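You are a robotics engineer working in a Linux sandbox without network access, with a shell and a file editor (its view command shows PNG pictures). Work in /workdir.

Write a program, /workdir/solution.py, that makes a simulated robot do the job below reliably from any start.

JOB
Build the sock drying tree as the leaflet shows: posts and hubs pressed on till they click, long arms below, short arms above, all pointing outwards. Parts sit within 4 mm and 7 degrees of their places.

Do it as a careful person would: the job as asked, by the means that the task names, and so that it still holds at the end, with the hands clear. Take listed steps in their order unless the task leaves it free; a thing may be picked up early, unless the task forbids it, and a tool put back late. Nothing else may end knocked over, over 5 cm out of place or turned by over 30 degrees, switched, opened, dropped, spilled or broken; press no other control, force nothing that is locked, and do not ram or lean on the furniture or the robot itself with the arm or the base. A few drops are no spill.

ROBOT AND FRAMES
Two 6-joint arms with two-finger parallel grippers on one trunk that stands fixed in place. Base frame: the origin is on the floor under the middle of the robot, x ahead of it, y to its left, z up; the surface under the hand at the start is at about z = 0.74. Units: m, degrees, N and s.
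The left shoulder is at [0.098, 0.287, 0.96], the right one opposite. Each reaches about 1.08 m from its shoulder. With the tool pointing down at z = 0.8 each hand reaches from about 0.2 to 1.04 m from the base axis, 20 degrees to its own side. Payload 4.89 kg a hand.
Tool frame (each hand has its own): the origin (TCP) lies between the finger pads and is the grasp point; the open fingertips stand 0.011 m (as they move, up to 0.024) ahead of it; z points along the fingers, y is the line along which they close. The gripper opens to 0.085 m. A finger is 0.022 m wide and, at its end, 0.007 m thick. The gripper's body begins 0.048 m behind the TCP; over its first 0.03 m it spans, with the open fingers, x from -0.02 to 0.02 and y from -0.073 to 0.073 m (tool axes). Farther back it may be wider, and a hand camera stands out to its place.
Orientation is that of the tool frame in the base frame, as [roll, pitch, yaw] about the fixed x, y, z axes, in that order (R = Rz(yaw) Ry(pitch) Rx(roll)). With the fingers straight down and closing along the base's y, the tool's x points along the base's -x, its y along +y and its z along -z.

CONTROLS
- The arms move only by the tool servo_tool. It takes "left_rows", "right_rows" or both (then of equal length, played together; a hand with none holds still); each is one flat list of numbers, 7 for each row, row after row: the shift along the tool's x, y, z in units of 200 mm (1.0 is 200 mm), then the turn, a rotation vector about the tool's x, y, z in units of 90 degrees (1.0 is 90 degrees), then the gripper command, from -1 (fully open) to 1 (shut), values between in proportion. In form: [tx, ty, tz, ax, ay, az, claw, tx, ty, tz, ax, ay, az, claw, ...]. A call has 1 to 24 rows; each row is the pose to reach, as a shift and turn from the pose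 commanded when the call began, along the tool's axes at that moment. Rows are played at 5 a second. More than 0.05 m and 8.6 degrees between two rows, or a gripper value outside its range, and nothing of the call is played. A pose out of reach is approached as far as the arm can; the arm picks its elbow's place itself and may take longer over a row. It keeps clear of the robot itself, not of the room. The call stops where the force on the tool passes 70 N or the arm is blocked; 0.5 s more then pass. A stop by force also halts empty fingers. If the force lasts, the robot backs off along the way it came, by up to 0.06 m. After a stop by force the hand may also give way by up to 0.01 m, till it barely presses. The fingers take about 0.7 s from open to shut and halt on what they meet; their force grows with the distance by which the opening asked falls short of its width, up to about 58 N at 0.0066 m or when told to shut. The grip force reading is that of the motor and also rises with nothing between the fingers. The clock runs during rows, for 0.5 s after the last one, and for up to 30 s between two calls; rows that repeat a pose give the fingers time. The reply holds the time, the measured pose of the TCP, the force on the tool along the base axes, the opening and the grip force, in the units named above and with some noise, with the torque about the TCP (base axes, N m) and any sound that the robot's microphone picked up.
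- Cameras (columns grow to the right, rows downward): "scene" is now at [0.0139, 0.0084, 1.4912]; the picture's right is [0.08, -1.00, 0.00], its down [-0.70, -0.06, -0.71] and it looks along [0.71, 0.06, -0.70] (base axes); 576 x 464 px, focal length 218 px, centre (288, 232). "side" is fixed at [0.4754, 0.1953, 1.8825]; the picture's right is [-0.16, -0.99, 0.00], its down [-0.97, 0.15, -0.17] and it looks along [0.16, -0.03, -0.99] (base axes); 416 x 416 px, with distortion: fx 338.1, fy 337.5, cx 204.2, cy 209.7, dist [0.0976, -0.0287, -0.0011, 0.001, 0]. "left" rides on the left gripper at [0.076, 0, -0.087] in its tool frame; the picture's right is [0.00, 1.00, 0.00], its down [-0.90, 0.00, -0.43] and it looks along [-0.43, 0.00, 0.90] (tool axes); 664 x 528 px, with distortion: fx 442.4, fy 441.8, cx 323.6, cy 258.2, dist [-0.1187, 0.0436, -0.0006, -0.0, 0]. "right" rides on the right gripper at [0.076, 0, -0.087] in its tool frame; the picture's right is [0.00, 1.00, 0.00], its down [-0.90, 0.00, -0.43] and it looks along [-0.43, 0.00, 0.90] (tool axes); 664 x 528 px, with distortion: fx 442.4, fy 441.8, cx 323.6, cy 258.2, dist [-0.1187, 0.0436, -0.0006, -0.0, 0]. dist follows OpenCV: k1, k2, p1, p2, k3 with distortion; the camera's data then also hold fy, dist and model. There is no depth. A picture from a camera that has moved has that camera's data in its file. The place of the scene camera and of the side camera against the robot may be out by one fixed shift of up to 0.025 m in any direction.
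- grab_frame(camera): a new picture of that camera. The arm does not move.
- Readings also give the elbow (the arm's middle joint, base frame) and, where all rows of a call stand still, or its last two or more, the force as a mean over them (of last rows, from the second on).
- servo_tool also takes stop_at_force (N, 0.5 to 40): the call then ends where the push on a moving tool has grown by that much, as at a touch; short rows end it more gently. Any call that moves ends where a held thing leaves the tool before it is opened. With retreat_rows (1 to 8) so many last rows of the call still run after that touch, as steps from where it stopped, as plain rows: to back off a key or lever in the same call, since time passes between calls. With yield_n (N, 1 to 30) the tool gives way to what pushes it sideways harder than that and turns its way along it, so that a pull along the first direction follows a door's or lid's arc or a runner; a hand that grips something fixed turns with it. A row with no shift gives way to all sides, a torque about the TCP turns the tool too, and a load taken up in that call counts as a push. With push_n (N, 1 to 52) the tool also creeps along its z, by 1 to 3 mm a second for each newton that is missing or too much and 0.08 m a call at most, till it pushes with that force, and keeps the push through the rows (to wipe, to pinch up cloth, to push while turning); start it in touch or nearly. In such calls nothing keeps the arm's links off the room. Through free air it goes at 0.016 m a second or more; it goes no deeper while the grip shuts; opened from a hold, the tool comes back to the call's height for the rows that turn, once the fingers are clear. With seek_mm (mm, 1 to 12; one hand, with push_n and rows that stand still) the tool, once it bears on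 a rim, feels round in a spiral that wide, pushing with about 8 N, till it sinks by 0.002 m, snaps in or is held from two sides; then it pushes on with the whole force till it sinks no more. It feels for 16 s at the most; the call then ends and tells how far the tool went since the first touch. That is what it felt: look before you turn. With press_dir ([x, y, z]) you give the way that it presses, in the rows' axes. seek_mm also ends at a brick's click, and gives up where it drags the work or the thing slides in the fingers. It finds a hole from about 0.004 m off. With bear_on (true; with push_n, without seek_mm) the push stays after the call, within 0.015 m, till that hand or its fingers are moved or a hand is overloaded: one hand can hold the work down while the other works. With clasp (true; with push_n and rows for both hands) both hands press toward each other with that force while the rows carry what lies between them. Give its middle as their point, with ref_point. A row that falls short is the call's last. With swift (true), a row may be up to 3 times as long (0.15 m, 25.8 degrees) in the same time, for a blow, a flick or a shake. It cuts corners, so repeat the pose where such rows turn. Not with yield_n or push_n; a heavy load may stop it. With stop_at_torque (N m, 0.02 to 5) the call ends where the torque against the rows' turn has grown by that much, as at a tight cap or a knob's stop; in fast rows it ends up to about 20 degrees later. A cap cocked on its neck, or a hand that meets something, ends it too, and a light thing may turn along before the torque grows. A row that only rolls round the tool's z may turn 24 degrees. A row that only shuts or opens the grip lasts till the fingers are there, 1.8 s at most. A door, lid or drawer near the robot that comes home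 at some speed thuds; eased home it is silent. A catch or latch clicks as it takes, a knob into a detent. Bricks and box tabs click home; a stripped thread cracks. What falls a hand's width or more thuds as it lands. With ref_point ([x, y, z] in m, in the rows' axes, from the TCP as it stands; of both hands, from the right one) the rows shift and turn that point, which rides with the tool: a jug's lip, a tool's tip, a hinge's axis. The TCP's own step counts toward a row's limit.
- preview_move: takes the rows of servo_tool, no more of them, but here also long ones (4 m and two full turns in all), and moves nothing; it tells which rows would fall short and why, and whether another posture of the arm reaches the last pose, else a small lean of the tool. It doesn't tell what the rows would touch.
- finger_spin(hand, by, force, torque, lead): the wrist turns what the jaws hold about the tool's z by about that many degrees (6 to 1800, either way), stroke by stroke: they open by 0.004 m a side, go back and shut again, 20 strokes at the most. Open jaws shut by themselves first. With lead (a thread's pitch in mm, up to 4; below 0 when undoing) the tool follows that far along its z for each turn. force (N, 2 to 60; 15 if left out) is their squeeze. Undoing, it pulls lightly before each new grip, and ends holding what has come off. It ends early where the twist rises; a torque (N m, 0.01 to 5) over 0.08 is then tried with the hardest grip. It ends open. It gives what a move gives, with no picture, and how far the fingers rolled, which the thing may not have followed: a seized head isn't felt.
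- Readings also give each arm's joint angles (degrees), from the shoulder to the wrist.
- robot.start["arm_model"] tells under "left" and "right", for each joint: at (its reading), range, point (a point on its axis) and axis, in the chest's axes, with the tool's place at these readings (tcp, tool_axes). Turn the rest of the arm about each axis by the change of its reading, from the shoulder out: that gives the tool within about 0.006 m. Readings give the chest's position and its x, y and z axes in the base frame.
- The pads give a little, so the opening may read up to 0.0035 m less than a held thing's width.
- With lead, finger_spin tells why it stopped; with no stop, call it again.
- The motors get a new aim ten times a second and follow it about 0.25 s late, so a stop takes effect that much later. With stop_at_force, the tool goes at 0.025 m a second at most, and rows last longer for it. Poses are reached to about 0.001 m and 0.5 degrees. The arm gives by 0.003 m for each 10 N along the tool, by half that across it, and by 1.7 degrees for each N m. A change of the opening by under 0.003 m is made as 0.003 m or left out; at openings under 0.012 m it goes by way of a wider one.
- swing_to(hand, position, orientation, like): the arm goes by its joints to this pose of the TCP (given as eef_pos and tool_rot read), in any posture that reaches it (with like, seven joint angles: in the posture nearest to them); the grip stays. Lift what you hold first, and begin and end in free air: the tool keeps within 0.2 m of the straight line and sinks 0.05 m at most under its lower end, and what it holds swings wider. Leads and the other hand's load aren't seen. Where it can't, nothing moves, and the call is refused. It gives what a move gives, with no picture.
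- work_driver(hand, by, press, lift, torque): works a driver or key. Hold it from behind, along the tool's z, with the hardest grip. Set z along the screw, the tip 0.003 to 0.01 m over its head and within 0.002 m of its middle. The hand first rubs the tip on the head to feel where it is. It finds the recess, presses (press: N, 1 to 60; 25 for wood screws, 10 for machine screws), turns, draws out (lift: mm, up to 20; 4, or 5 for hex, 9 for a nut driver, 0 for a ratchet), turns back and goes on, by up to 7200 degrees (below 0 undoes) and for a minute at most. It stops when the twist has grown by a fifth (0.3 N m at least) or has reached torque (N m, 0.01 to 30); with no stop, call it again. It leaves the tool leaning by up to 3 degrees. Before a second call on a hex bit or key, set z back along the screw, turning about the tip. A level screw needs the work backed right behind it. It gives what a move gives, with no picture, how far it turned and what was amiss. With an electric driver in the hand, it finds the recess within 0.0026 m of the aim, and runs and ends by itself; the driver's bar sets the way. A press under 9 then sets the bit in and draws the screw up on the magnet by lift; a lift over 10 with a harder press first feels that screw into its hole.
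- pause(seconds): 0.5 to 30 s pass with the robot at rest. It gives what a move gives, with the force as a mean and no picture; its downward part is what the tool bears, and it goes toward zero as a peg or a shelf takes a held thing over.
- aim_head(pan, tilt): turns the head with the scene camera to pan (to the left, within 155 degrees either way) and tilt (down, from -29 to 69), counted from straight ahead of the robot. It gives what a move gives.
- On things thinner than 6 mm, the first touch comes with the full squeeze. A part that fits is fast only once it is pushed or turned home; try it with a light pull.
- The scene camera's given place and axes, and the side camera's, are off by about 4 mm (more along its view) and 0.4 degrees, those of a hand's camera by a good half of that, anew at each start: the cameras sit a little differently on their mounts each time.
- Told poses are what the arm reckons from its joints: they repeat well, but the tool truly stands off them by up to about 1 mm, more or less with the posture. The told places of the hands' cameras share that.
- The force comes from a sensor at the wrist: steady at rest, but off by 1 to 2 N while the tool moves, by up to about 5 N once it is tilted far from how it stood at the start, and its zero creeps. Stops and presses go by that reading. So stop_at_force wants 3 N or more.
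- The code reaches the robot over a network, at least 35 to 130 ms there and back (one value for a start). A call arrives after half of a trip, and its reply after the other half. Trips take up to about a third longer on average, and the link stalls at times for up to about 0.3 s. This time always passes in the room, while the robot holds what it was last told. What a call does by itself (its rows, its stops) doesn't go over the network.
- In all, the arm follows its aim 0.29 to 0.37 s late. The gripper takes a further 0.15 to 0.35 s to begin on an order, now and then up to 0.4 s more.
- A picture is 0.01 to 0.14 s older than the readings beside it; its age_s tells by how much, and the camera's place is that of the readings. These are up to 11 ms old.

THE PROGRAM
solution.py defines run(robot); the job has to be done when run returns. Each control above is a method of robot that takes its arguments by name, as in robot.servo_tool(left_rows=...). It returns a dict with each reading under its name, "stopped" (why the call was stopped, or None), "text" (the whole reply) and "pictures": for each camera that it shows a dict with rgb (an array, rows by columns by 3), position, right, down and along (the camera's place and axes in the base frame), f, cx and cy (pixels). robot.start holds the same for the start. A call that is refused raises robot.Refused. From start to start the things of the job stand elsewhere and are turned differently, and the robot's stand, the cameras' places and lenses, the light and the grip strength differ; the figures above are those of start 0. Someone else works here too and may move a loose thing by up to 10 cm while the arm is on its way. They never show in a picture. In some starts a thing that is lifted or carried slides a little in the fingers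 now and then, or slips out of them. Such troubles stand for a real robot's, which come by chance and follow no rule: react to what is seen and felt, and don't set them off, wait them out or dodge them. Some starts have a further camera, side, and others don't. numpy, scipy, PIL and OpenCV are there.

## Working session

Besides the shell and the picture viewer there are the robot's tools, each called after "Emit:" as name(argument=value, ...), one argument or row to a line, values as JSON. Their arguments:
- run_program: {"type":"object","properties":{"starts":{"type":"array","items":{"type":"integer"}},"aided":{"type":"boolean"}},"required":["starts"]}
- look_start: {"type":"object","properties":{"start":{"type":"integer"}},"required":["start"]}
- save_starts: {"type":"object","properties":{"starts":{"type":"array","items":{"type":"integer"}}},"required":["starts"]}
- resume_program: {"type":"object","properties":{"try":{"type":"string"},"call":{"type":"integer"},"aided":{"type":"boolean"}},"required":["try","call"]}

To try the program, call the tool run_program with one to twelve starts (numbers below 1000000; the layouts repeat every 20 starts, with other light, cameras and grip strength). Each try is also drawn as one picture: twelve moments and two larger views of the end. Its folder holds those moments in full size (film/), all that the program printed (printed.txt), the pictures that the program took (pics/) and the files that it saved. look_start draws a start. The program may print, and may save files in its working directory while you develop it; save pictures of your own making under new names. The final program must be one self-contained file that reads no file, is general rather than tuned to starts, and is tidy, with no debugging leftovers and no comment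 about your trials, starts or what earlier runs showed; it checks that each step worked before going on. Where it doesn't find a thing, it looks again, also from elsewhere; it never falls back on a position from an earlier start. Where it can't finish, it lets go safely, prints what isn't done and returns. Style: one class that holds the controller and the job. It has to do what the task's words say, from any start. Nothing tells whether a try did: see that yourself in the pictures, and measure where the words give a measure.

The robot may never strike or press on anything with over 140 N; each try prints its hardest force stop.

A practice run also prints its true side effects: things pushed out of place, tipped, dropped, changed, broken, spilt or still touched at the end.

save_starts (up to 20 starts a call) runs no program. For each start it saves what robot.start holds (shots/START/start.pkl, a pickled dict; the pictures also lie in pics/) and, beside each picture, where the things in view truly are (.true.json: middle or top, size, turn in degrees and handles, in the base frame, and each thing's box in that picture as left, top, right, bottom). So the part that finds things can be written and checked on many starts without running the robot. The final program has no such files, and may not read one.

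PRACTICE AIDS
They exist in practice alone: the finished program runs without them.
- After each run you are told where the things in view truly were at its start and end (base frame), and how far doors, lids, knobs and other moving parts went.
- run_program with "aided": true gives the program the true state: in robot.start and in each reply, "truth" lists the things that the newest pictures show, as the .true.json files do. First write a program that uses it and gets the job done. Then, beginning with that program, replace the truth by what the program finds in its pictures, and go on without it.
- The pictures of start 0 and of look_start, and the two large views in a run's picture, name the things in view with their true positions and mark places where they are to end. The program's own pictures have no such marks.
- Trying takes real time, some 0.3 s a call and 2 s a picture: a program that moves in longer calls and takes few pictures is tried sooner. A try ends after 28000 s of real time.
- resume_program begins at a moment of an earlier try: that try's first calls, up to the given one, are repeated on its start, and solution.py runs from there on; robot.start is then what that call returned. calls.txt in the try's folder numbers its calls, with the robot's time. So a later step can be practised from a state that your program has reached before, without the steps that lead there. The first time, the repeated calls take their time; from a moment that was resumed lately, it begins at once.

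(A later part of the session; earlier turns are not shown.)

```bash
cd /workdir/dev; cat src/p5_robot.py
```

```text
# ---------------------------------------------------------------------------------------------
# The controller and the job
# ---------------------------------------------------------------------------------------------

class TreeBuilder:
    """Moves the robot and builds the tree.  A step that goes wrong raises RuntimeError."""

    def __init__(self, robot):
        self.robot = robot
        self.tools, self.widths = {}, {}
        self.clicks, self.setbacks, self.picks = 0, 0, Counter()
        self.read(robot.start)
        self.aims = dict(self.tools)           # hand: the pose last commanded
        self.openings = {hand: min(width, FULL_OPENING) for hand, width in self.widths.items()}
        self.mounts = {hand: inverse(self.tools[hand]) @ told_pose(robot.start["pictures"][hand]) for hand in HANDS}
        self.corrections = {}                  # hand: how its camera sits off the told pose
        self.table_colours = {}                # hand: the table's colour as its camera shows it
        self.table_seen = np.zeros(MAP_SIZE, bool)
        self.table_edge = np.zeros(MAP_SIZE)   # how far each map cell lies inside the free table top
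        self.free_space = free_space(self.table_seen)
        self.poses = {}                        # name: pose, of each thing at rest, as last seen
        self.astray = [name for kind in SHAPES if kind not in IN_HOLDER for name in names_of(kind)]
        self.loads = {}                        # hand: the name of what it holds, and its pose in the tool frame
        self.tree = {"foot": np.eye(4)}        # name: pose in the foot's frame, of the parts built in
        self.rack = {"holder": np.eye(4), **IN_HOLDER}
        self.site = None                       # the pose that the foot is to have

    # ----- Moving -----

    def read(self, reply):
        for hand in HANDS:
            self.tools[hand] = frame(*reply[hand + "_eef_pos"], *reply[hand + "_tool_rot"])
            self.widths[hand] = reply[hand + "_width"]
        self.clicks += "snap" in (reply.get("heard") or "")
        return reply

    def play(self, hand, poses, **options):
        """One servo call through the tool poses; gives the reason if it was stopped.

        The rows count from the commanded pose, and the joints settle up to a millimetre off it.
        So that pose is reckoned along, and only drawn towards the readings.
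        """
        units, claw = np.repeat([0.2, np.pi / 2], 3), 1 - 2 * self.openings[hand] / FULL_OPENING
        rows = [float(value) for pose in poses for value in (*untwist(inverse(self.aims[hand]) @ pose) / units, claw)]
        stopped = self.read(self.robot.servo_tool(**{hand + "_rows": rows}, **options))["stopped"]
        is_there = not stopped and distance(poses[-1], self.tools[hand]) < 0.002 and angle(poses[-1], self.tools[hand]) < 1.5
        self.aims[hand] = poses[-1] @ twist(untwist(inverse(poses[-1]) @ self.tools[hand]) * (0.3 if is_there else 1))
        return stopped

    def follow(self, hand, courses):
        """Moves from course to course, easing into and out of each stretch."""
        calls = [[]]
        for start, end in zip(courses, courses[1:]):
            corners = np.linspace(start, end, 2 + int(row_count(start, end) / 14))
            for first, last in zip(corners, corners[1:]):
                share = np.linspace(0, 1, 1 + int(np.ceil(1.5 * row_count(first, last))))[1:, None]
                if len(calls[-1]) + len(share) > 22:
                    calls.append([])
                calls[-1] += list(first + (last - first) * (3 - 2 * share) * share ** 2)
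        calls[-1] += [courses[-1]] * 2
        for rows in calls:
            tools = tools_on(np.array(rows))
            for _ in range(3):
                stopped = self.play(hand, tools)
                if stopped:
                    raise RuntimeError(f"the {hand} hand {stopped}")
                error = distance(self.tools[hand], tools[-1])
                tools = tools[-1:].repeat(2, axis=0)
                if not 0.003 < error < 0.04:
                    break
            if error > 0.003:
                raise RuntimeError(f"the {hand} hand fell short of its aim")

    def move(self, hand, goal):
        """Moves in a straight line."""
        self.follow(hand, [course_of(hand, self.aims[hand]), course_of(hand, goal)])

    def feel(self, hand, goal, force, step=0.005):
        """Moves slowly in a straight line, and tells whether a touch ended the move."""
        start, end = course_of(hand, self.aims[hand]), course_of(hand, goal)
        count = int(np.clip(np.ceil(distance(self.tools[hand], goal) / step), 1, 24))
        return bool(self.play(hand, tools_on(np.linspace(start, end, count + 1)[1:]), stop_at_force=force))

    def set_fingers(self, hand, opening):
        self.openings[hand] = opening
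        self.play(hand, [self.aims[hand]] * 2)

    def bodies(self, *left_out):
        return [body for name, pose in self.poses.items() if name not in left_out
                for body in placed(SHAPES[kind_of(name)], pose)]

    def room(self, hand, tools, opening, bodies, load=None):
        """For each tool pose: the room to the joints' limits, to the things around and to the table."""
        balls = hand_balls(opening)
        if load:
            balls = np.vstack([balls, carried(part_balls(kind_of(load.name)), load.grip[None])[0]])
        arm, slack = arm_posture(hand, tools)
        balls = np.concatenate([carried(balls, tools), arm], axis=1)
        around = np.minimum(gaps(balls, bodies), map_value(self.free_space, balls) - balls[..., 3])
        return np.stack([slack, around.min(1), (balls[..., 2] - balls[..., 3]).min(1) - TABLE], axis=1)

    def route(self, hand, goal):
        """The shortest of a family of routes that keeps its distance from everything, or None."""
        start, end = course_of(hand, self.aims[hand]), course_of(hand, goal)
        bodies, load = self.bodies(), self.loads.get(hand)
        opening = self.widths[hand] if load else max(self.widths[hand], self.openings[hand])
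        at_ends = self.room(hand, tools_on(np.array([start, end])), opening, bodies, load)
        if at_ends[1].min() < -0.002:
            return None

        def raised(course, height, pull):
            return np.array([*course[:2] + pull * unit(ARM_BASES[hand][:2] - course[:2]), height, *course[3:]])

        def is_free(courses):
            path = np.vstack([np.linspace(a, b, 2 + int(4 * row_count(a, b))) for a, b in zip(courses, courses[1:])])
            wanted = np.array([0, 0.02, 0.06])
            for course, room in zip((start, end), at_ends):
                away = np.linalg.norm((path - course) * [1, 1, 0, 0.1, 0.1, 0.1], axis=1, keepdims=True)
                wanted = np.minimum(wanted, room - 0.002 + 0.15 * away)
            return all((self.room(hand, tools_on(path[k::4]), opening, bodies, load) >= wanted[k::4]).all()
                       for k in range(min(4, len(path))))

        routes = [[start, end]]
        for height, pull_out, pull_in in product(max(start[2], end[2]) + 0.035 * np.arange(9), *[(0, 0.08, 0.2)] * 2):
            first, last = raised(start, height, pull_out), raised(end, height, pull_in)
            routes += [[start, first, last, end], [start, first, np.append(first[:3], last[3:]), last, end],
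                       [start, first, np.append(last[:3], first[3:]), last, end]]
        routes.sort(key=lambda courses: sum(row_count(a, b) for a, b in zip(courses, courses[1:])))
        return next(filter(is_free, routes), None)

    def travel(self, hand, *goals):
        """Goes to the first of the goals that can be reached."""
        courses = next(filter(None, (self.route(hand, goal) for goal in goals)), None)
        if courses is None:
            raise RuntimeError(f"the {hand} hand has no free route")
        self.follow(hand, courses)

    def park(self, hand):
        home = frame(0.42, 0.5 * SIDES[hand], 1.12) @ DOWN
        if distance(self.tools[hand], home) > 0.02:
            self.travel(hand, home)

    # ----- Seeing -----

    def look(self, hand):
        picture = self.robot.grab_frame(camera=hand)["pictures"][hand]
        self.tools[hand] = told_pose(picture) @ inverse(self.mounts[hand])
        view = pinhole_view(picture, told_pose(picture) @ self.corrections.get(hand, np.eye(4)))
        view.is_calibrated = hand in self.corrections
        view = without(view, placed(gripper_shape(min(self.widths[hand], FULL_OPENING)), self.tools[hand]))
        colour = table_colour(view)
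        if colour is not None:
            self.table_colours[hand] = colour
        view.paints = paint_maps(view.rgb, self.table_colours.get(hand, np.array([120, 140, 120])))
        return view

    def past_load(self, hand, view):
        """The view without the pixels that the hand's load covers."""
        load = self.loads.get(hand)
        return without(view, placed(SHAPES[kind_of(load.name)], self.tools[hand] @ load.grip)) if load else view

    def survey_views(self, stations):
        """Pictures of the whole table from above everything on it."""
        views = []
        for hand in HANDS:
            self.park(other_than(hand))
            if hand not in self.loads:
                self.openings[hand] = FULL_OPENING
            for x, y, lean in stations:
                courses = self.route(hand, frame(x, y * SIDES[hand], 1.13, pitch=-lean) @ DOWN)
                if courses:
                    self.follow(hand, courses)
                    views.append(self.past_load(hand, self.look(hand)))
        return views

    def map_table(self, views=()):
        """Adds the table top in the views to the map, and what lies under the known things."""
        for view in views:
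            is_table = cv2.blur(view.paints["table"] * view.usable, (7, 7))
            self.table_seen |= sample(is_table, project(view, map_points())) > 0.6
        points = np.dstack([map_points() + [0, 0, 0.012], np.zeros(MAP_SIZE)])
        table = ndimage.binary_opening(self.table_seen) | (gaps(points, self.bodies()) < 0.02)
        table = closed(table, 0.02)
        labels, _ = ndimage.label(table)
        if not table.any():
            raise RuntimeError("the table is not in sight")
        table = labels == np.bincount(labels[table]).argmax()
        self.table_edge = ndimage.distance_transform_edt(table) * MAP_CELL
        self.free_space = free_space(table)

    def group(self, name):
        """The things that are joined to this one, with their poses in the frame of the first of them."""
        return self.tree if name in self.tree else self.rack if name in self.rack else {name: np.eye(4)}

    def note(self, name, pose):
        """Notes the pose of the frame of the thing's group."""
        self.poses.update({member: pose @ place for member, place in self.group(name).items()})

    def refine(self, views, name, shape, guess, others):
        """Fits a group's shape, resting on the table if it seems to, and leaning on something otherwise."""
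        kind = kind_of(next(iter(self.group(name))))
        spread = ON_TABLE if all(view.is_calibrated for view in views) else NEAR_TABLE

        def fitted(guess, spread, reaches=(5, 3, 2, 2)):
            return examine(views, shape, guess, spread, others, reaches=reaches, pivot=level_pivot(shape, guess))

        results = []
        if settled(kind, guess) is None:
            results = [fitted(guess, ANYHOW), fitted(guess, ANYHOW, (20, 10, 5, 3, 2))]
            guess = max(results, key=lambda result: result.support).pose
        rest = settled(kind, guess)
        if rest is not None:
            rough = fitted(rest, spread, (20, 10, 5, 3, 2))
            turns = range(-30, 46, 15) if list(self.group(name)) == ["foot"] else ()
            results += [rough, fitted(rest, spread)] + [fitted(rough.pose @ frame(yaw=turn), spread) for turn in turns]
        best = max(results, key=lambda result: result.support * (1 if settled(kind, result.pose) is None else 1.1))
        best.raw = best.pose
        if settled(kind, best.pose) is not None:
            best.pose = settled(kind, best.pose)
        return best

    def identify(self, views, kind, may_lie):
        """Searches the views for the things of that kind that are astray, and notes those that it finds."""
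        names = [name for name in self.astray if kind_of(name) == kind]
        if not names:
            return
        shape = joined(trunk_of(self.group(names[0])) if kind == "foot" else self.group(names[0]))
        others = self.bodies(*(member for name in self.astray for member in self.group(name)))
        area, spread = closed(self.table_edge > 0, 0.1), ANYHOW if may_lie else NEAR_TABLE
        results = [self.refine(views if may_lie else [view], names[0], shape, result.pose, others)
                   for view in views for result in detect(view, shape, postures(kind, may_lie), spread, others, area)]
        for result in sorted(results, key=lambda result: -result.merit - result.in_sight):
            middle = apply(result.pose, shape[0].middle)
            if names and result.is_good and gaps(np.append(middle, 0)[None], others)[0] > 0.004:
                name = names.pop(0)
                turns = QUARTERS if name == "foot" and name in self.poses else QUARTERS[:1]
                pose = min((result.pose @ turn for turn in turns), key=lambda pose: angle(pose, self.poses.get(name, pose)))
                self.dbg = ("identify", name, result)
                self.note(name, pose)
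                self.astray.remove(name)
                others += placed(shape, pose)

    def search(self):
        """Looks for the things that are astray: first about where they were, then all over the table."""
        for name, order in product(list(self.astray), (1, -1)):
            if name in self.astray and name in self.poses:
                point = self.poses[name][:3, 3]
                views = [self.look_at(point, reach, self.nearest_hands(point)[::order], rolls)
                         for reach, rolls in ((0.27, (-60, -30, 0, 30, 60)), (0.36, (-150, -120, -90, 90, 120, 150)))]
                self.identify(list(filter(None, views)), kind_of(name), True)
        for stations in SURVEYS:
            if self.astray:
                views = self.survey_views(stations)
                self.map_table(views)
                for kind in SEARCH_ORDER:
                    self.identify(views, kind, bool(self.corrections))
                self.map_table()
        if self.astray:
            raise RuntimeError(f"the {kind_of(self.astray[0])} is not to be seen")

    def viewpoints(self, hand, point, reach, rolls):
        """Free tool poses from which the camera sees the point from that far, the nearest first."""
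        sight_line = self.mounts[hand][:3, 3] + reach * np.array([-0.26, 0, 0.966])
        x, y, _ = point - ARM_BASES[hand]
        heading = frame(yaw=np.degrees(np.arctan2(y, x)))
        tools = np.array([frame(*point) @ heading @ frame(pitch=-lean) @ frame(yaw=roll) @ DOWN @ frame(*-sight_line)
                          for lean, roll in product((0, 15, 30), rolls)])
        room = self.room(hand, tools, FULL_OPENING, self.bodies(), self.loads.get(hand))
        here = course_of(hand, self.aims[hand])
        return sorted(tools[(room > [0.005, 0.025, 0.06]).all(axis=1)],
                      key=lambda tool: row_count(here, course_of(hand, tool)) + 200 * (1 + tool[2, 2]))

    def look_at(self, point, reach, hands, rolls=range(-150, 151, 30)):
        """A picture of the point by the first of the hands that can get one, or None."""
        for hand in hands:
            for tool in self.viewpoints(hand, point, reach, rolls)[:4]:
                self.park(other_than(hand))
                courses = self.route(hand, tool)
                if courses:
                    if hand not in self.loads:
                        self.openings[hand] = FULL_OPENING
                    self.follow(hand, courses)
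                    return self.past_load(hand, self.look(hand))
        return None

    def nearest_hands(self, point):
        return sorted(HANDS, key=lambda hand: (hand in self.loads, np.linalg.norm(point - ARM_BASES[hand])))

    def locate(self, views, name, focus=None):
        """Brings the pose of the thing and its group up to date, or notes it as astray.

        focus names the members that the fit goes by.
        """
        members = self.group(name)
        chosen = {member: members[member] for member in focus or members}
        result = self.refine(views, name, joined(chosen), self.poses[name] @ inverse(members[name]), self.bodies(*chosen))
        self.dbg = ("sight", name, result)
        if not result.is_good:
            self.astray.append(next(iter(members)))
            raise RuntimeError(f"the {kind_of(name)} is not where it was")
        self.note(name, result.pose)

    def weigh_up(self, hand, view):
        """Finds how the load lies between the fingers; tells whether it was seen there."""
        load = self.loads[hand]
        shape, tool = SHAPES[kind_of(load.name)], self.tools[hand]
        others = self.bodies() + placed(gripper_shape(self.widths[hand] + 0.001), tool)
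        view = Record(**{**vars(view), "usable": view.framed})

        def slid(x=0, z=0, pitch=0):
            return frame(x * MM, 0, (z + 7) * MM, pitch=pitch) @ frame(z=-7 * MM) @ load.grip

        def best_of(grips, reaches):
            return max((examine([view], shape, tool @ grip, (2, 0.5, 2, 0.3, 3, 0.3), others, reaches=reaches,
                                pivot=inverse(grip)) for grip in grips), key=lambda result: result.support)

        results = [best_of([slid(pitch=pitch) for pitch in (0, 2, 4, 6, 9, -3)], (6, 4, 3, 2, 2)),
                   best_of([slid(z=z) for z in (0, 4, 8)], (12, 6, 3, 2))]
        if max(result.found for result in results) < 0.6:
            grips = [slid(*slide) for slide in product(range(-12, 13, 6), range(-6, 19, 6), range(-40, 41, 8))]
            grips.sort(key=lambda grip: -agreement(view, placed(shape, tool @ grip), others)[0])
            results.append(best_of(grips[:8], (20, 10, 5, 3, 2)))
        result = max(results, key=lambda result: result.support)
        self.dbg = ("load", load.name, result)
        if result.found < 0.4 or result.score < 0.4:
            return False
        shift, turn = distance(result.pose, tool @ load.grip), angle(result.pose, tool @ load.grip)
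        if shift > 0.0016 or turn > 1.5:
            load.grip = inverse(tool) @ result.pose
        if shift > 0.01 or turn > 7:
            raise RuntimeError(f"the {kind_of(load.name)} has slid far in the fingers")
        return True

    def calibrate(self, hand):
        """Finds how the camera sits on the hand, from pictures of the tree's foot taken all round."""
        point = apply(self.poses["foot"], [0, 0, 0.04])
        views = [self.look_at(point, reach, [hand], rolls) for reach, rolls in
                 ((0.2, (-120, -90)), (0.2, (0, -30, 30)), (0.2, (120, 90)), (0.32, (90, 60, 30, 0)))]
        views = list(filter(None, views))
        if len(views) < 3:
            return
        self.locate(views[:1], "foot")
        result = examine(views, joined(self.tree), self.poses["foot"], (5, 5, 0.1, 0.01, 0.01, 5),
                         self.bodies(*self.tree), reaches=(16, 10, 5, 3, 2, 2), mount_spread=(2, 2, 3, 0.3, 0.3, 0.3))
        self.dbg = ("calibrate", "foot", result)
        if result.found < 0.7:
            raise RuntimeError(f"the {hand} camera's pictures of the foot do not agree")
        self.note("foot", result.pose)
        self.corrections[hand] = self.corrections.get(hand, np.eye(4)) @ result.seat
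```

```bash
cd /workdir/dev; cat src/p6_plan.py src/p7_steps.py
```

```text
    # ----- Planning -----

    def handling(self, ways, poses, bodies, rise, to_build):
        """The cost, by pose of the part, hand and grasp, of getting at it there and of raising it that far."""
        tools = np.asarray(poses)[:, None] @ ways.tools
        chosen = suits(tools) & ((ways.costs == 0) | (not to_build))
        costs = np.full((len(HANDS), *chosen.shape), NO_WAY)
        tools = np.concatenate([tools[chosen], tools[chosen] @ frame(z=-0.03), frame(z=rise) @ tools[chosen]])
        for number, hand in enumerate(HANDS if chosen.any() else ()):
            room = (self.room(hand, tools, ways.opening, bodies) * [1, 1, 3]).min(axis=1).reshape(3, -1).min(axis=0)
            cost = ways.costs[np.nonzero(chosen)[1]] + 2 * ramp(-room, -0.015, 0) ** 2
            costs[number][chosen] = np.where(room > 0.002, cost, NO_WAY)
        return costs.swapaxes(0, 1)

    def fetching(self, kind, pose, bodies, to_build=False, ways=None):
        """The cost, by hand and grasp, of picking a part up from that pose or of putting it down there."""
        costs = self.handling(ways or GRASPS[kind], [pose], bodies, LIFT, to_build)[0]
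        column = carried(part_balls(kind), np.array([shifted(pose, z=z) for z in np.arange(LIFT, 0.25, 0.03)]))
        return costs + OVERHANG_COST * (gaps(column, bodies).min() < 0.012)

    def seating(self, kind, site, loose):
        """The cost, by seat, hand and grasp, of building a part of that kind into a tree at the site."""
        bodies = loose + placed(joined(tree_with(steps_before(kind))), site)
        return self.handling(GRASPS[kind], site @ seats(kind), bodies, STEPS[kind].depth + 0.02, True)

    def outlook(self, kind, site, *left_out):
        """The loose bodies, and those of the tree, when parts of that kind are built in at the site."""
        kinds = steps_before(kind) + [kind] * (STEPS[kind].count > 1)
        gone = [name for name in self.poses if kind_of(name) in ("foot", *steps_before(kind))]
        return self.bodies(*gone, *self.tree, *left_out), placed(joined(tree_with(kinds)), site)

    def free_seats(self, kind):
        return [number for number, seat in enumerate(seats(kind))
                if not any(np.allclose(seat, taken) for taken in self.tree.values())]

    def assignment(self, kind, site):
        """Pairs the loose parts of a kind with free seats; gives the steps, the cheapest first.

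        A step without a hand is one whose part has to be moved to another spot beforehand.
        """
        names, free = [name for name in names_of(kind) if name not in self.tree], self.free_seats(kind)
        loose, _ = self.outlook(kind, site, *names_of(kind))
        at_seats = self.seating(kind, site, loose)[free]
        if STEPS[kind].count > 1 and gaps(carried(part_balls(kind), site @ seats(kind)), loose).min() < 0.015:
            at_seats += NO_WAY
        steps = []
        for name in names:
            loose, tree = self.outlook(kind, site, name)
            is_on_table = self.poses[name][2, 3] < TABLE + 0.08
            costs = self.fetching(kind, self.poses[name], loose + tree if is_on_table else self.bodies(name), True) + at_seats
            if name not in self.rack and self.is_underfoot(name, site):
                costs += NO_WAY
            for number, cost, at_seat in zip(free, costs, at_seats):
                hand, grasp = np.unravel_index(cost.argmin(), cost.shape)
                by_detour = at_seat.min() + MOVING_COST * (1 + 4 * (name in self.rack))
                is_direct = cost.min() < OVERHANG_COST
                steps.append(Record(name=name, seat=seats(kind)[number], grasp=grasp,
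                                    hand=HANDS[hand] if is_direct else None, cost=cost.min() if is_direct else by_detour))
        table = np.array([step.cost for step in steps]).reshape(len(names), len(free))
        return sorted((steps[row * len(free) + column] for row, column in zip(*linear_sum_assignment(table))),
                      key=lambda step: step.cost)

    def is_underfoot(self, name, site):
        """Whether the part is in the way of a foot that has yet to be moved to the site."""
        balls = carried(part_balls(kind_of(name)), self.poses[name][None])
        return distance(site, self.poses["foot"]) > 0.005 and gaps(balls, placed(SHAPES["foot"], site)).min() < 0.012

    def leaving(self, name, bodies):
        """Where the part is, the ways to hold it, and by hand and way the cost of taking it from there."""
        ways = GRASPS[kind_of(name)]
        for hand, load in self.loads.items():
            if load.name == name:
                return Record(pose=self.tools[hand] @ load.grip, ways=grasps(ways.opening, ways.width, (inverse(load.grip), 0)),
                              costs=np.array([[NO_WAY * (other != hand)] for other in HANDS]))
        return Record(pose=self.poses[name], ways=ways, costs=self.fetching(kind_of(name), self.poses[name], bodies))

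    def transfer(self, name, start, spots, bodies):
        """The cheapest way to carry a part from its start to one of the spots, among these bodies."""
        costs = np.array([self.fetching(kind_of(name), spot, bodies, ways=start.ways) for spot in spots]) + start.costs
        spot, hand, grasp = np.unravel_index(costs.argmin(), costs.shape)
        return Record(cost=costs.min(), spot=spots[spot], hand=HANDS[hand], grasp=grasp)

    def foot_transfer(self, site, bodies):
        return self.transfer("foot", self.leaving("foot", bodies), site @ np.array(QUARTERS), bodies)

    def choose_site(self):
        """Where the foot should stand, so that the tree is built with the fewest and the roomiest moves."""
        foot = self.poses["foot"]
        loose = [name for name in self.poses if name not in self.rack and name not in self.tree]
        sites = [(0.0, foot)] if settled("foot", foot) is not None else []
        for x, y in product(np.arange(0.44, 0.8, 0.025), np.arange(-0.25, 0.26, 0.025)):
            site = frame(x, y, TABLE)
            if map_value(self.table_edge, [[x, y]])[0] > 0.11 and not self.is_underfoot("holder", site):
                least = MOVING_COST * (1 + sum(self.is_underfoot(name, site) for name in loose))
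                sites += [(least + distance(site, foot), site @ frame(yaw=yaw)) for yaw in range(0, 90, 15)]
        best_cost, best_site = NO_WAY, None
        for least, site in sorted(sites, key=lambda item: item[0]):
            if least > best_cost - 0.5:
                break
            cost = 0.0 if site is foot else MOVING_COST + distance(site, foot)
            for kind in reversed(STEPS):
                if cost < best_cost:
                    cost += sum(step.cost for step in self.assignment(kind, site))
            if cost < best_cost and site is not foot:
                staying = self.bodies("foot", *(name for name in loose if self.is_underfoot(name, site)))
                cost += self.foot_transfer(site, staying).cost
            if cost < best_cost:
                best_cost, best_site = cost, site
        if best_site is None:
            raise RuntimeError("there is no place where the hands could build the tree")
        self.dbg = best_cost
        return best_site

    def prospects(self, name):
        """A function that tells what it will cost to build the part in from an upright pose."""
        kind = kind_of(name)
        if kind == "foot":
            return lambda pose: 0
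        loose, tree = self.outlook(kind, self.site, name)
        at_seats = self.seating(kind, self.site, loose)
        at_seats = at_seats[at_seats.min(axis=(1, 2)) < NO_WAY]

        def cost(pose):
            by_seat = (self.fetching(kind, pose, loose + tree, True) + at_seats).min(axis=(1, 2))
            if by_seat.min(initial=NO_WAY) >= OVERHANG_COST:
                return NO_WAY
            return np.minimum(by_seat, 2).mean() - at_seats.min(axis=(1, 2)).mean()
        return cost

    def choose_spot(self, name):
        """A way to carry the part to a free spot, as upright as can be, from which it can go on to the tree."""
        kind, bodies = kind_of(name), self.bodies(name)
        shape, start = SHAPES[kind], self.leaving(name, bodies)
        keep_off = bodies + placed(SHAPES["foot"][:kind != "foot"], self.site)
        places = [frame(x, y, TABLE, yaw=yaw) for x, y, yaw
                  in product(np.arange(0.42, 0.9, 0.04), np.arange(-0.52, 0.53, 0.04), range(0, 360, 45))]
        efforts = [distance(place, frame(*middle_of(shape, start.pose)))
                   + angle(place, frame(yaw=yaw_of(start.pose))) / 900 for place in places]
        upright, onward = self.prospects(name), np.zeros(len(GRASPS[kind].costs), bool)
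        for roll in (0, TIPPED, -TIPPED, 90, -90, 180) if "arm" in kind else (0, 90, -90, 180):
            rest, outcome = resting(shape, roll), resting(shape, 90 * round(roll / 90))
            best = Record(cost=NO_WAY)
            for number in np.argsort(efforts) if (start.costs[:, fits_rest(start.ways, rest)] < NO_WAY).any() else ():
                place, balls = places[number], carried(part_balls(kind), places[number] @ rest[None])
                if efforts[number] > best.cost - 0.1 - (roll != 0):
                    break
                if map_value(self.table_edge, balls).min() < 0.04 or gaps(balls, keep_off).min() < 0.03:
                    continue
                later = (upright(place @ outcome) if abs(roll) < 90
                         else self.fetching(kind, place @ outcome, bodies)[:, onward].min(initial=NO_WAY))
                if later < NO_WAY:
                    way = self.transfer(name, start, [place @ rest], bodies)
                    way.cost, way.outcome = way.cost + efforts[number] + later, place @ outcome
                    best = min(best, way, key=lambda way: way.cost)
            if best.cost < NO_WAY:
                return best
            onward |= fits_rest(GRASPS[kind], rest)
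        raise RuntimeError(f"no hand can move the {kind} to a better spot")

    # ----- Handling -----

    def is_holding(self, hand):
        return abs(self.widths[hand] - GRASPS[kind_of(self.loads[hand].name)].width) < 0.004

    def pick(self, hand, name, grasp):
        """Looks at the part twice on the way to it, takes it and lifts it."""
        kind, planned = kind_of(name), self.poses[name]
        ways = GRASPS[kind]
        hold = ways.tools[grasp]
        self.picks[name] += 1
        if self.picks[name] > MOST_PICKS:
            raise RuntimeError(f"the {kind} has been tried too often")
        self.park(other_than(hand))
        self.openings[hand] = ways.opening
        for gap in (HOVER, CLOSE):
            self.travel(hand, *(self.poses[name] @ hold @ frame(z=-back) for back in (gap, CLOSE, 0.03)))
            self.locate([self.look(hand)], name)
            if distance(self.poses[name], planned) > 0.02 or angle(self.poses[name], planned) > 10:
                raise RuntimeError(f"the {kind} has been moved")
        target = self.poses[name] @ hold
        self.move(hand, target @ frame(z=-0.03))
        if self.feel(hand, target, 7):
            raise RuntimeError(f"the fingers met something on the way to the {kind}")
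        self.set_fingers(hand, 0)
        if abs(self.widths[hand] - ways.width) > 0.004:
            raise RuntimeError(f"the fingers did not close on the {kind}")
        offset = untwist(inverse(self.tools[hand]) @ target) * [1, 0, 1, 0, 1, 0]
        self.loads[hand] = Record(name=name, grip=twist(offset) @ inverse(hold))
        self.rack.pop(name, None)
        del self.poses[name]
        self.move(hand, shifted(self.aims[hand], z=LIFT))
        if not self.is_holding(hand):
            raise RuntimeError(f"the {kind} has slipped in the fingers")

    def release(self, hand, pose):
        """Opens the fingers and draws them clear, leaving the load at that pose."""
        name = self.loads.pop(hand).name
        self.poses[name] = pose
        self.set_fingers(hand, GRASPS[kind_of(name)].opening)
        self.move(hand, self.aims[hand] @ frame(z=-CLOSE))

    def put_down(self, hand, spot, outcome):
        """Lowers the load to the spot till it touches, lets go, and sees that it has come to rest as the outcome."""
        load = self.loads[hand]

        def aim(height):
            return shifted(spot @ inverse(load.grip), z=height)

        self.travel(hand, aim(LIFT))
        self.weigh_up(hand, self.look(hand))
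        self.move(hand, aim(LIFT - 0.005))
        if not self.feel(hand, aim(0.005), 7):
            self.feel(hand, aim(-0.012), 4, 0.001)
        elif self.is_holding(hand):
            self.weigh_up(hand, self.look(hand))
        self.release(hand, outcome)
        self.locate([self.look(hand)], load.name)

    def shift_aside(self, name):
        way = self.choose_spot(name)
        _log("spot", name, way.hand, way.grasp, _ps(way.spot), round(way.cost, 2))
        if way.hand not in self.loads:
            self.pick(way.hand, name, way.grasp)
        self.put_down(way.hand, way.spot, way.outcome)

    def line_up(self, hand, seat):
        """Brings the load to just above its seat, by pictures that show both; gives the tool's pose at home."""
        load = self.loads[hand]
        step = STEPS[kind_of(load.name)]

        def aim(height):
            return shifted(self.poses["foot"] @ seat @ inverse(load.grip), z=step.depth + height)

        self.travel(hand, aim(0.018) @ frame(x=-0.04 * (step.count == 1)), aim(0.018))
        views = []
        for _ in range(5):
            view = self.look(hand)
            if not self.weigh_up(hand, view):
                raise RuntimeError(f"the {kind_of(load.name)} is not seen between the fingers")
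            views = views[:1] + [self.past_load(hand, view)]
            self.locate(views, "foot", list(trunk_of(self.tree))[-2:])
            if len(views) > 1 and distance(self.tools[hand], aim(0.007)) < 0.002:
                return aim(-step.depth)
            if distance(self.poses["foot"], self.site) > 0.02:
                raise RuntimeError("the tree has been moved")
            self.move(hand, aim(0.007))
        raise RuntimeError(f"the {kind_of(load.name)} does not settle over its seat")

    def push(self, hand, force):
        down = [float(value) for value in -self.tools[hand][2, :3]]
        self.play(hand, [self.aims[hand]] * 7, push_n=force, press_dir=down)

    def left_over(self, hand, home):
        return self.tools[hand][2, 3] - home[2, 3]

    def enter(self, hand, home, depth):
        """Lowers the load into its seat, feeling about for it if need be; gives the tool's pose at home."""
        for x, y in PROBES:
            aim = home @ frame(x * MM, y * MM)
            self.move(hand, shifted(aim, z=depth + 0.004))
            self.feel(hand, shifted(aim, z=-0.002), 4, 0.002)
            self.dbg = (f"touch {x} {y}", self.loads[hand].name, self.left_over(hand, home))
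            self.push(hand, 8)
            self.dbg = ("push", self.loads[hand].name, self.left_over(hand, home))
            if not self.is_holding(hand):
                break
            if self.left_over(hand, home) < depth - 0.004:
                return aim
            self.move(hand, shifted(aim, z=depth + 0.007))
        raise RuntimeError(f"the {kind_of(self.loads[hand].name)} did not enter its seat")

    def press_on(self, hand, home, clicks):
        """Presses harder and harder till a click is heard; without one, a light pull tells whether the load is fast."""
        for force in (20, 35, 50, 52):
            if self.clicks == clicks:
                self.push(hand, force)
                self.dbg = (f"press {force}", self.loads[hand].name, self.left_over(hand, home))
        if self.clicks > clicks:
            return True
        self.move(hand, self.tools[hand])
        return self.feel(hand, shifted(self.aims[hand], z=0.008), 4, 0.0005)

    def ease_in(self, hand, home, mouth):
        """Rocks an arm whose peg jams about the hole's mouth, till it slides down."""
        for tilt in (-2, -2, -2, 8):
            if self.left_over(hand, home) > 0.0025:
                self.move(hand, shifted(mouth @ frame(pitch=tilt) @ inverse(mouth) @ self.tools[hand], z=0.002))
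                self.push(hand, 8)
                self.dbg = (f"ease {tilt}", self.loads[hand].name, self.left_over(hand, home))

    def insert(self, hand, seat):
        """Puts the load into its seat and lets go.  A part that is not fast stays a loose one till it is seen to sit."""
        load = self.loads[hand]
        step = STEPS[kind_of(load.name)]
        home, clicks = self.line_up(hand, seat), self.clicks
        home = self.enter(hand, home, step.depth)
        place = self.poses["foot"] @ seat
        if step.count > 1:
            self.ease_in(hand, home, place @ frame(z=step.depth))
        elif self.press_on(hand, home, clicks):
            self.tree[load.name] = seat
        self.release(hand, place if load.name in self.tree else shifted(place, z=self.left_over(hand, home)))
        if load.name not in self.tree:
            self.locate([self.look(hand)], load.name)

    # ----- The job -----

    def prepare_site(self):
        """Clears a site, makes every part fit to be fetched, and stands the foot there."""
        for hand in HANDS:
            if hand not in self.corrections:
                self.calibrate(hand)
        self.site = self.choose_site()
        _log("site", _ps(self.site), self.dbg)
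        for kind in STEPS:
            for step in self.assignment(kind, self.site):
                if not step.hand:
                    self.shift_aside(step.name)
        if self.site is not self.poses["foot"]:
            way = self.foot_transfer(self.site, self.bodies("foot"))
            self.pick(way.hand, "foot", way.grasp)
            self.put_down(way.hand, way.spot, way.spot)
            for hand in HANDS:
                self.calibrate(hand)

    def add_part(self, kind):
        """Takes one step towards having all the parts of that kind in the tree."""
        if len(self.tree) == 1 and distance(self.poses["foot"], self.site) > 0.02:
            self.prepare_site()
        self.site = self.poses["foot"]
        step = self.assignment(kind, self.site)[0]
        if step.hand:
            self.pick(step.hand, step.name, step.grasp)
            self.insert(step.hand, step.seat)
        else:
            self.shift_aside(step.name)

    def count_in(self, kind):
        """Counts the arms that were seen to sit in their places as parts of the tree; tells whether the step is done."""
        for name, seat in product(names_of(kind), seats(kind)):
            if "arm" in kind and name not in self.tree and name not in self.astray and name in self.poses:
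                place = self.poses["foot"] @ seat
                if distance(self.poses[name], place) < 0.01: _log("   seated", name, _ps(inverse(place) @ self.poses[name]))
                if distance(self.poses[name], place) < 0.0035 and angle(self.poses[name], place) < 5:
                    self.tree[name], self.poses[name] = seat, place
        return all(name in self.tree for name in names_of(kind))

    def withdraw(self, hand):
        """Notes a load that is gone as astray, and draws the hand clear of whatever it is near."""
        if hand in self.loads:
            self.set_fingers(hand, 0)
            if self.widths[hand] < 0.003:
                name = self.loads.pop(hand).name
                self.poses[name] = frame(*self.tools[hand][:2, 3], TABLE)
                self.astray.append(name)
        if hand not in self.loads and self.openings[hand] == 0:
            self.set_fingers(hand, min(self.widths[hand] + 0.022, FULL_OPENING))
        room = self.room(hand, self.tools[hand][None], self.widths[hand], self.bodies(), self.loads.get(hand))[0]
        if room[1] < 0.015 or room[2] < 0.04:
            self.move(hand, shifted(self.aims[hand], z=CLOSE) if hand in self.loads else self.aims[hand] @ frame(z=-CLOSE))

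    def regain(self):
        """Gets back to a state with the hands empty and every thing's place known."""
        for hand in HANDS:
            self.withdraw(hand)
        self.search()
        for load in list(self.loads.values()):
            self.shift_aside(load.name)

    def attempt(self, step, *arguments):
        """Does the step and tells whether it worked.  After a setback things are set in order again."""
        for work in chain([lambda: step(*arguments)], repeat(self.regain)):
            try:
                work()
                return work != self.regain
            except (RuntimeError, self.robot.Refused) as trouble:
                _log("TROUBLE", self.robot.n, trouble)
                self.setbacks += 1
                if self.setbacks > MOST_SETBACKS:
                    raise

    def build(self):
        self.attempt(self.search)
        while not self.attempt(self.prepare_site):
            pass
        for kind in STEPS:
            while not self.count_in(kind):
                self.attempt(self.add_part, kind)
        for hand in HANDS:
            self.park(hand)
```

```bash
cd /workdir/dev; cat wrap.py x_dev.py rl.py sum.sh t6.py t8.py t15.py; ls ../runs | tail -20; ls ../runs/014_start1
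```

```text
# ======== DEV WRAPPER ========
import pickle as _pk, time as _time, traceback as _tb
def _log(*a):
    with open('dev.txt','a') as f: print(*a, file=f)
class _Proxy:
    def __init__(s, robot):
        s._r = robot; s.start = robot.start; s.Refused = robot.Refused; s.n = 0; s.log = []; s.t = 0; s.truth=robot.start.get('truth')
        s._keep('start', {}, robot.start)
    def _keep(s, name, kw, r):
        q = dict(r)
        if q.get('pictures'):
            q['pictures'] = {k: {**p, 'rgb': cv2.imencode('.png', p['rgb'])[1]} for k, p in q['pictures'].items()}
        with open('log.pkl', 'ab') as f: _pk.dump((s.n, name, kw, q), f)
    def __getattr__(s, name):
        def call(**kw):
            s.n += 1
            r = getattr(s._r, name)(**kw)
            s._keep(name, kw, r); s.t = r.get('time', s.t)
            if r.get('truth'): s.truth=r['truth']
            if r.get('stopped') or r.get('heard'):
                _log(f'  [{s.n} t={s.t}] stopped={(r.get("stopped") or "")[:110]} heard={r.get("heard")}')
            return r
        return call
def _ps(p): return np.r_[p[:3,3]*1000,Rotation.from_matrix(p[:3,:3]).as_euler('xyz',degrees=True)].round(1).tolist()
class Dev(TreeBuilder):
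    def __setattr__(s, k, v):
        object.__setattr__(s, k, v)
        if k == 'dbg' and isinstance(v, tuple):
            what, name, r = v
            if isinstance(r, Record):
                p = r.pose
                if what == 'load':
                    h = next(h for h in s.loads if s.loads[h].name == name); p = inverse(s.tools[h]) @ r.pose @ inverse(s.loads[h].grip)
                _log(f'  [{s.robot.n}] {what} {name} {_ps(p)} sc {r.score:.2f} f {r.found:.2f} v {r.in_sight:.2f}', _ps(r.seat) if what == 'calibrate' else '')
            else:
                _log(f'  [{s.robot.n}] {what} {name} {r*1000:.1f}')
    def pick(s, hand, name, grasp):
        _log(f'[{s.robot.n} t={s.robot.t}] pick', hand, name, grasp); return super().pick(hand, name, grasp)
def run(robot):
    b = Dev(_Proxy(robot)); t = _time.time(); err = ''
    try: b.build()
    except Exception as e: err = repr(e); _log(_tb.format_exc()[-1500:])
    print('real', round(_time.time() - t), 'sim', b.robot.t, 'built', len(b.tree) - 1, err)
# replay helpers
import sys,pickle,time,glob,json; sys.path.insert(0,'/workdir/dev')
import os; os.environ['OMP_NUM_THREADS']=os.environ['OPENBLAS_NUM_THREADS']='1'
_src=''.join(open(f).read() for f in sorted(glob.glob('/workdir/dev/src/p[1-9]*.py'))); open('/workdir/view/all.py','w').write(_src); exec(compile(_src,'/workdir/view/all.py','exec'))
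from zoom import tile
from common import load,truth
np.set_printoptions(precision=4,suppress=True,linewidth=200)
def readlog(d):
    out=[]
    with open(glob.glob(f'/workdir/runs/{d}*')[0]+'/log.pkl','rb') as f:
        while True:
            try: n,name,kw,r=pickle.load(f)
            except EOFError: break
            out.append(Record(n=n,name=name,kw=kw,r=r))
    return out
def dec(r):
    r=dict(r)
    if r.get('pictures'): r['pictures']={k:{**p,'rgb':cv2.imdecode(p['rgb'],1)} for k,p in r['pictures'].items()}
    return r
class Fake:
    def __init__(s,log): s.log=log; s.start=dec(log[0].r)
    def grab_frame(s,camera): return dec(s.cur.r)
def builder(log): return TreeBuilder(Fake(log))
def view_at(b,n):
    log=b.robot.log
    for e in log[:n]:
        if 'left_eef_pos' in e.r: b.read(e.r)
    b.robot.cur=log[n]; return b.look(log[n].kw['camera'])
def frames(log): return [e.n for e in log if e.name=='grab_frame']
def bgr(v): return np.clip(v.rgb[:,:,::-1]*(0.6+0.4*v.usable[...,None])*1.15,0,255).astype(np.uint8)
def over(v,shape,others=(),k=3,crop=True):
    e=visible_edges(v,shape,list(others)); im=cv2.resize(bgr(v),None,fx=k,fy=k,interpolation=cv2.INTER_CUBIC)
    if not len(e.place): return im
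    m=match_edges(v,e,2); uv=project(v,e.place)
    for u,o,w in zip(uv,m.offset,m.weight): cv2.circle(im,tuple(np.round((u+.5)*k-.5).astype(int)),1,(0,255,0) if abs(o)<1 and w>.2 else (255,0,255),-1)
    lo=np.clip((uv.min(0)-12)*k,0,None).astype(int); hi=((uv.max(0)+12)*k).astype(int)
    return im[lo[1]:hi[1],lo[0]:hi[0]] if crop else im
def fitto(im,w,h):
    k=min(w/im.shape[1],h/im.shape[0]); return cv2.resize(im,None,fx=k,fy=k,interpolation=cv2.INTER_AREA)
def ps(p): return np.r_[p[:3,3]*1000,Rotation.from_matrix(p[:3,:3]).as_euler('xyz',degrees=True)].round(2)
def pm(v):
    col=dict(teal=(255,255,0),orange=(0,128,255),wood=(0,0,160),white=(255,255,255),black=(255,0,255),table=(0,80,0))
    return (sum(v.paints[k][...,None]*np.array(c) for k,c in col.items())*(0.4+0.6*v.usable[...,None])).clip(0,255).astype(np.uint8)
NAME={'round foot':'foot','post holder':'holder'}
def true_pose(t):
    k=NAME.get(t['name'],t['name']); c=t['centre']; yaw=t.get('yaw',0)
    if k in('knob hub','thin post'): yaw+=45
    p=frame(c[0],c[1],c[2]-t['size'][2]/2,yaw=yaw)
    if k=='long arm': p=p@frame(-0.08275)
    if k=='short arm': p=p@frame(-0.05775)
    return k,p
import re
def devlines(d): return open(glob.glob(f'/workdir/runs/{d}*')[0]+'/dev.txt').read().split('\n')
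def seats_of(d,L):
    out={}
    for l in devlines(d):
        m=re.match(r'\s*\[(\d+)\] calibrate .*\[([^\[]*)\]\s*$',l)
        if m:
            v=eval(m[2]); out[L[int(m[1])].kw['camera']]=frame(*np.array(v[:3])*MM,*v[3:])
    return out
def events(d,what):
    out=[]
    for l in devlines(d):
        m=re.match(r'\s*\[(\d+)\] '+what+r' ([a-z ]+\d?) \[([^\]]*)\] sc (\S+) f (\S+)',l)
        if m: v=eval(m[3]); out.append(Record(n=int(m[1]),name=m[2].strip(),pose=frame(*np.array(v[:3])*MM,*v[3:]),v=v,sc=float(m[4]),f=float(m[5])))
    return out
#!/bin/bash
cd /workdir
for d in runs/$1_*; do echo -n "$d: "; grep -h "TROUBLE\|touch [-0-9]\|Error" $d/dev.txt | grep -v "touch 0 0\|^    " | cut -c1-150 | awk '{ printf "%s |", $0 }' | sed 's/long arm/L/g; s/short arm/S/g; s/TROUBLE/T/g'; echo; done
from rl import *
import sys
L=readlog(sys.argv[1])
a,b=int(sys.argv[2]),int(sys.argv[3])
ref=None
for e in L[a:b+1]:
    r=e.r
    if e.name!='servo_tool': print(e.n,e.name); continue
    h='left' if 'left_rows' in e.kw else 'right'
    T=frame(*r[h+'_eef_pos'],*r[h+'_tool_rot'])
    if ref is None: ref=T
    d=inverse(ref)@T
    print(e.n,r['time'],ps(d),'F',(T[:3,:3].T@np.array(r[h+'_ft_force'])).round(1),'M',(T[:3,:3].T@np.array(r[h+'_torque'])).round(3),r[h+'_width'],{k:v for k,v in e.kw.items() if 'rows' not in k and k!='press_dir'})
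from rl import *
import sys
ims=[]
for a in sys.argv[1:]:
    d,n=a.split(':'); L=readlog(d); p=dec(L[int(n)].r)['pictures']; im=list(p.values())[0]['rgb'][:,:,::-1].copy()
    cv2.putText(im,a,(5,20),0,0.6,(0,0,255),2); ims.append(im)
cols=2 if len(ims)<=4 else 3
while len(ims)%cols: ims.append(ims[0]*0)
im=np.vstack([np.hstack(ims[i:i+cols]) for i in range(0,len(ims),cols)])
cv2.imwrite('../view/a.png',fitto(im,1400,1100))
from rl import *
import rl
for d in sys.argv[1:]:
    L=readlog(d); b=builder(L); b.corrections=seats_of(d,L)
    for e in events(d,'load'):
        if 'arm' not in e.name: continue
        v=view_at(b,e.n); h=L[e.n].kw['camera']; tool=b.tools[h]; kind=kind_of(e.name); shape=SHAPES[kind]
        if abs(tool[2,2])<.99 or e.n<70: continue
        g0=inverse(GRASPS[kind].tools[0]); others=placed(gripper_shape(b.widths[h]+0.001),tool); v.usable=v.framed
        out=[]; t=time.time()
        for p in (0,2,4,6,9):
            g=frame(z=.007)@frame(pitch=p)@frame(z=-.007)@g0
            r=fit([v],shape,tool@g,(2,.5,2,.3,3,.3),others,reaches=(6,4,3,2,2),pivot=inverse(g))
            q=ps(frame(z=-.007)@inverse(tool)@r.pose@inverse(g0)@frame(z=.007)); out.append((round(rl.SOFT),round(r.found,2),q[0].round(1),q[2].round(1),q[4].round(1)))
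        k=int(np.argmax([o[0] for o in out]))
        print(d[-1],e.n,e.name[0],h[0],'best',*out[k],'| first',*out[0],'|',*[f'{o[0]}:{o[4]}' for o in out[1:]])
012_start1
012_start2
012_start3
012_start4
013_start1
013_start2
013_start3
013_start4
013_start5
013_start6
013_start7
013_start8
014_start1
014_start2
014_start3
014_start4
014_start5
014_start6
014_start7
014_start8
calls.txt
dev.txt
film
film.png
log.pkl
pics
printed.txt
solution.py
```

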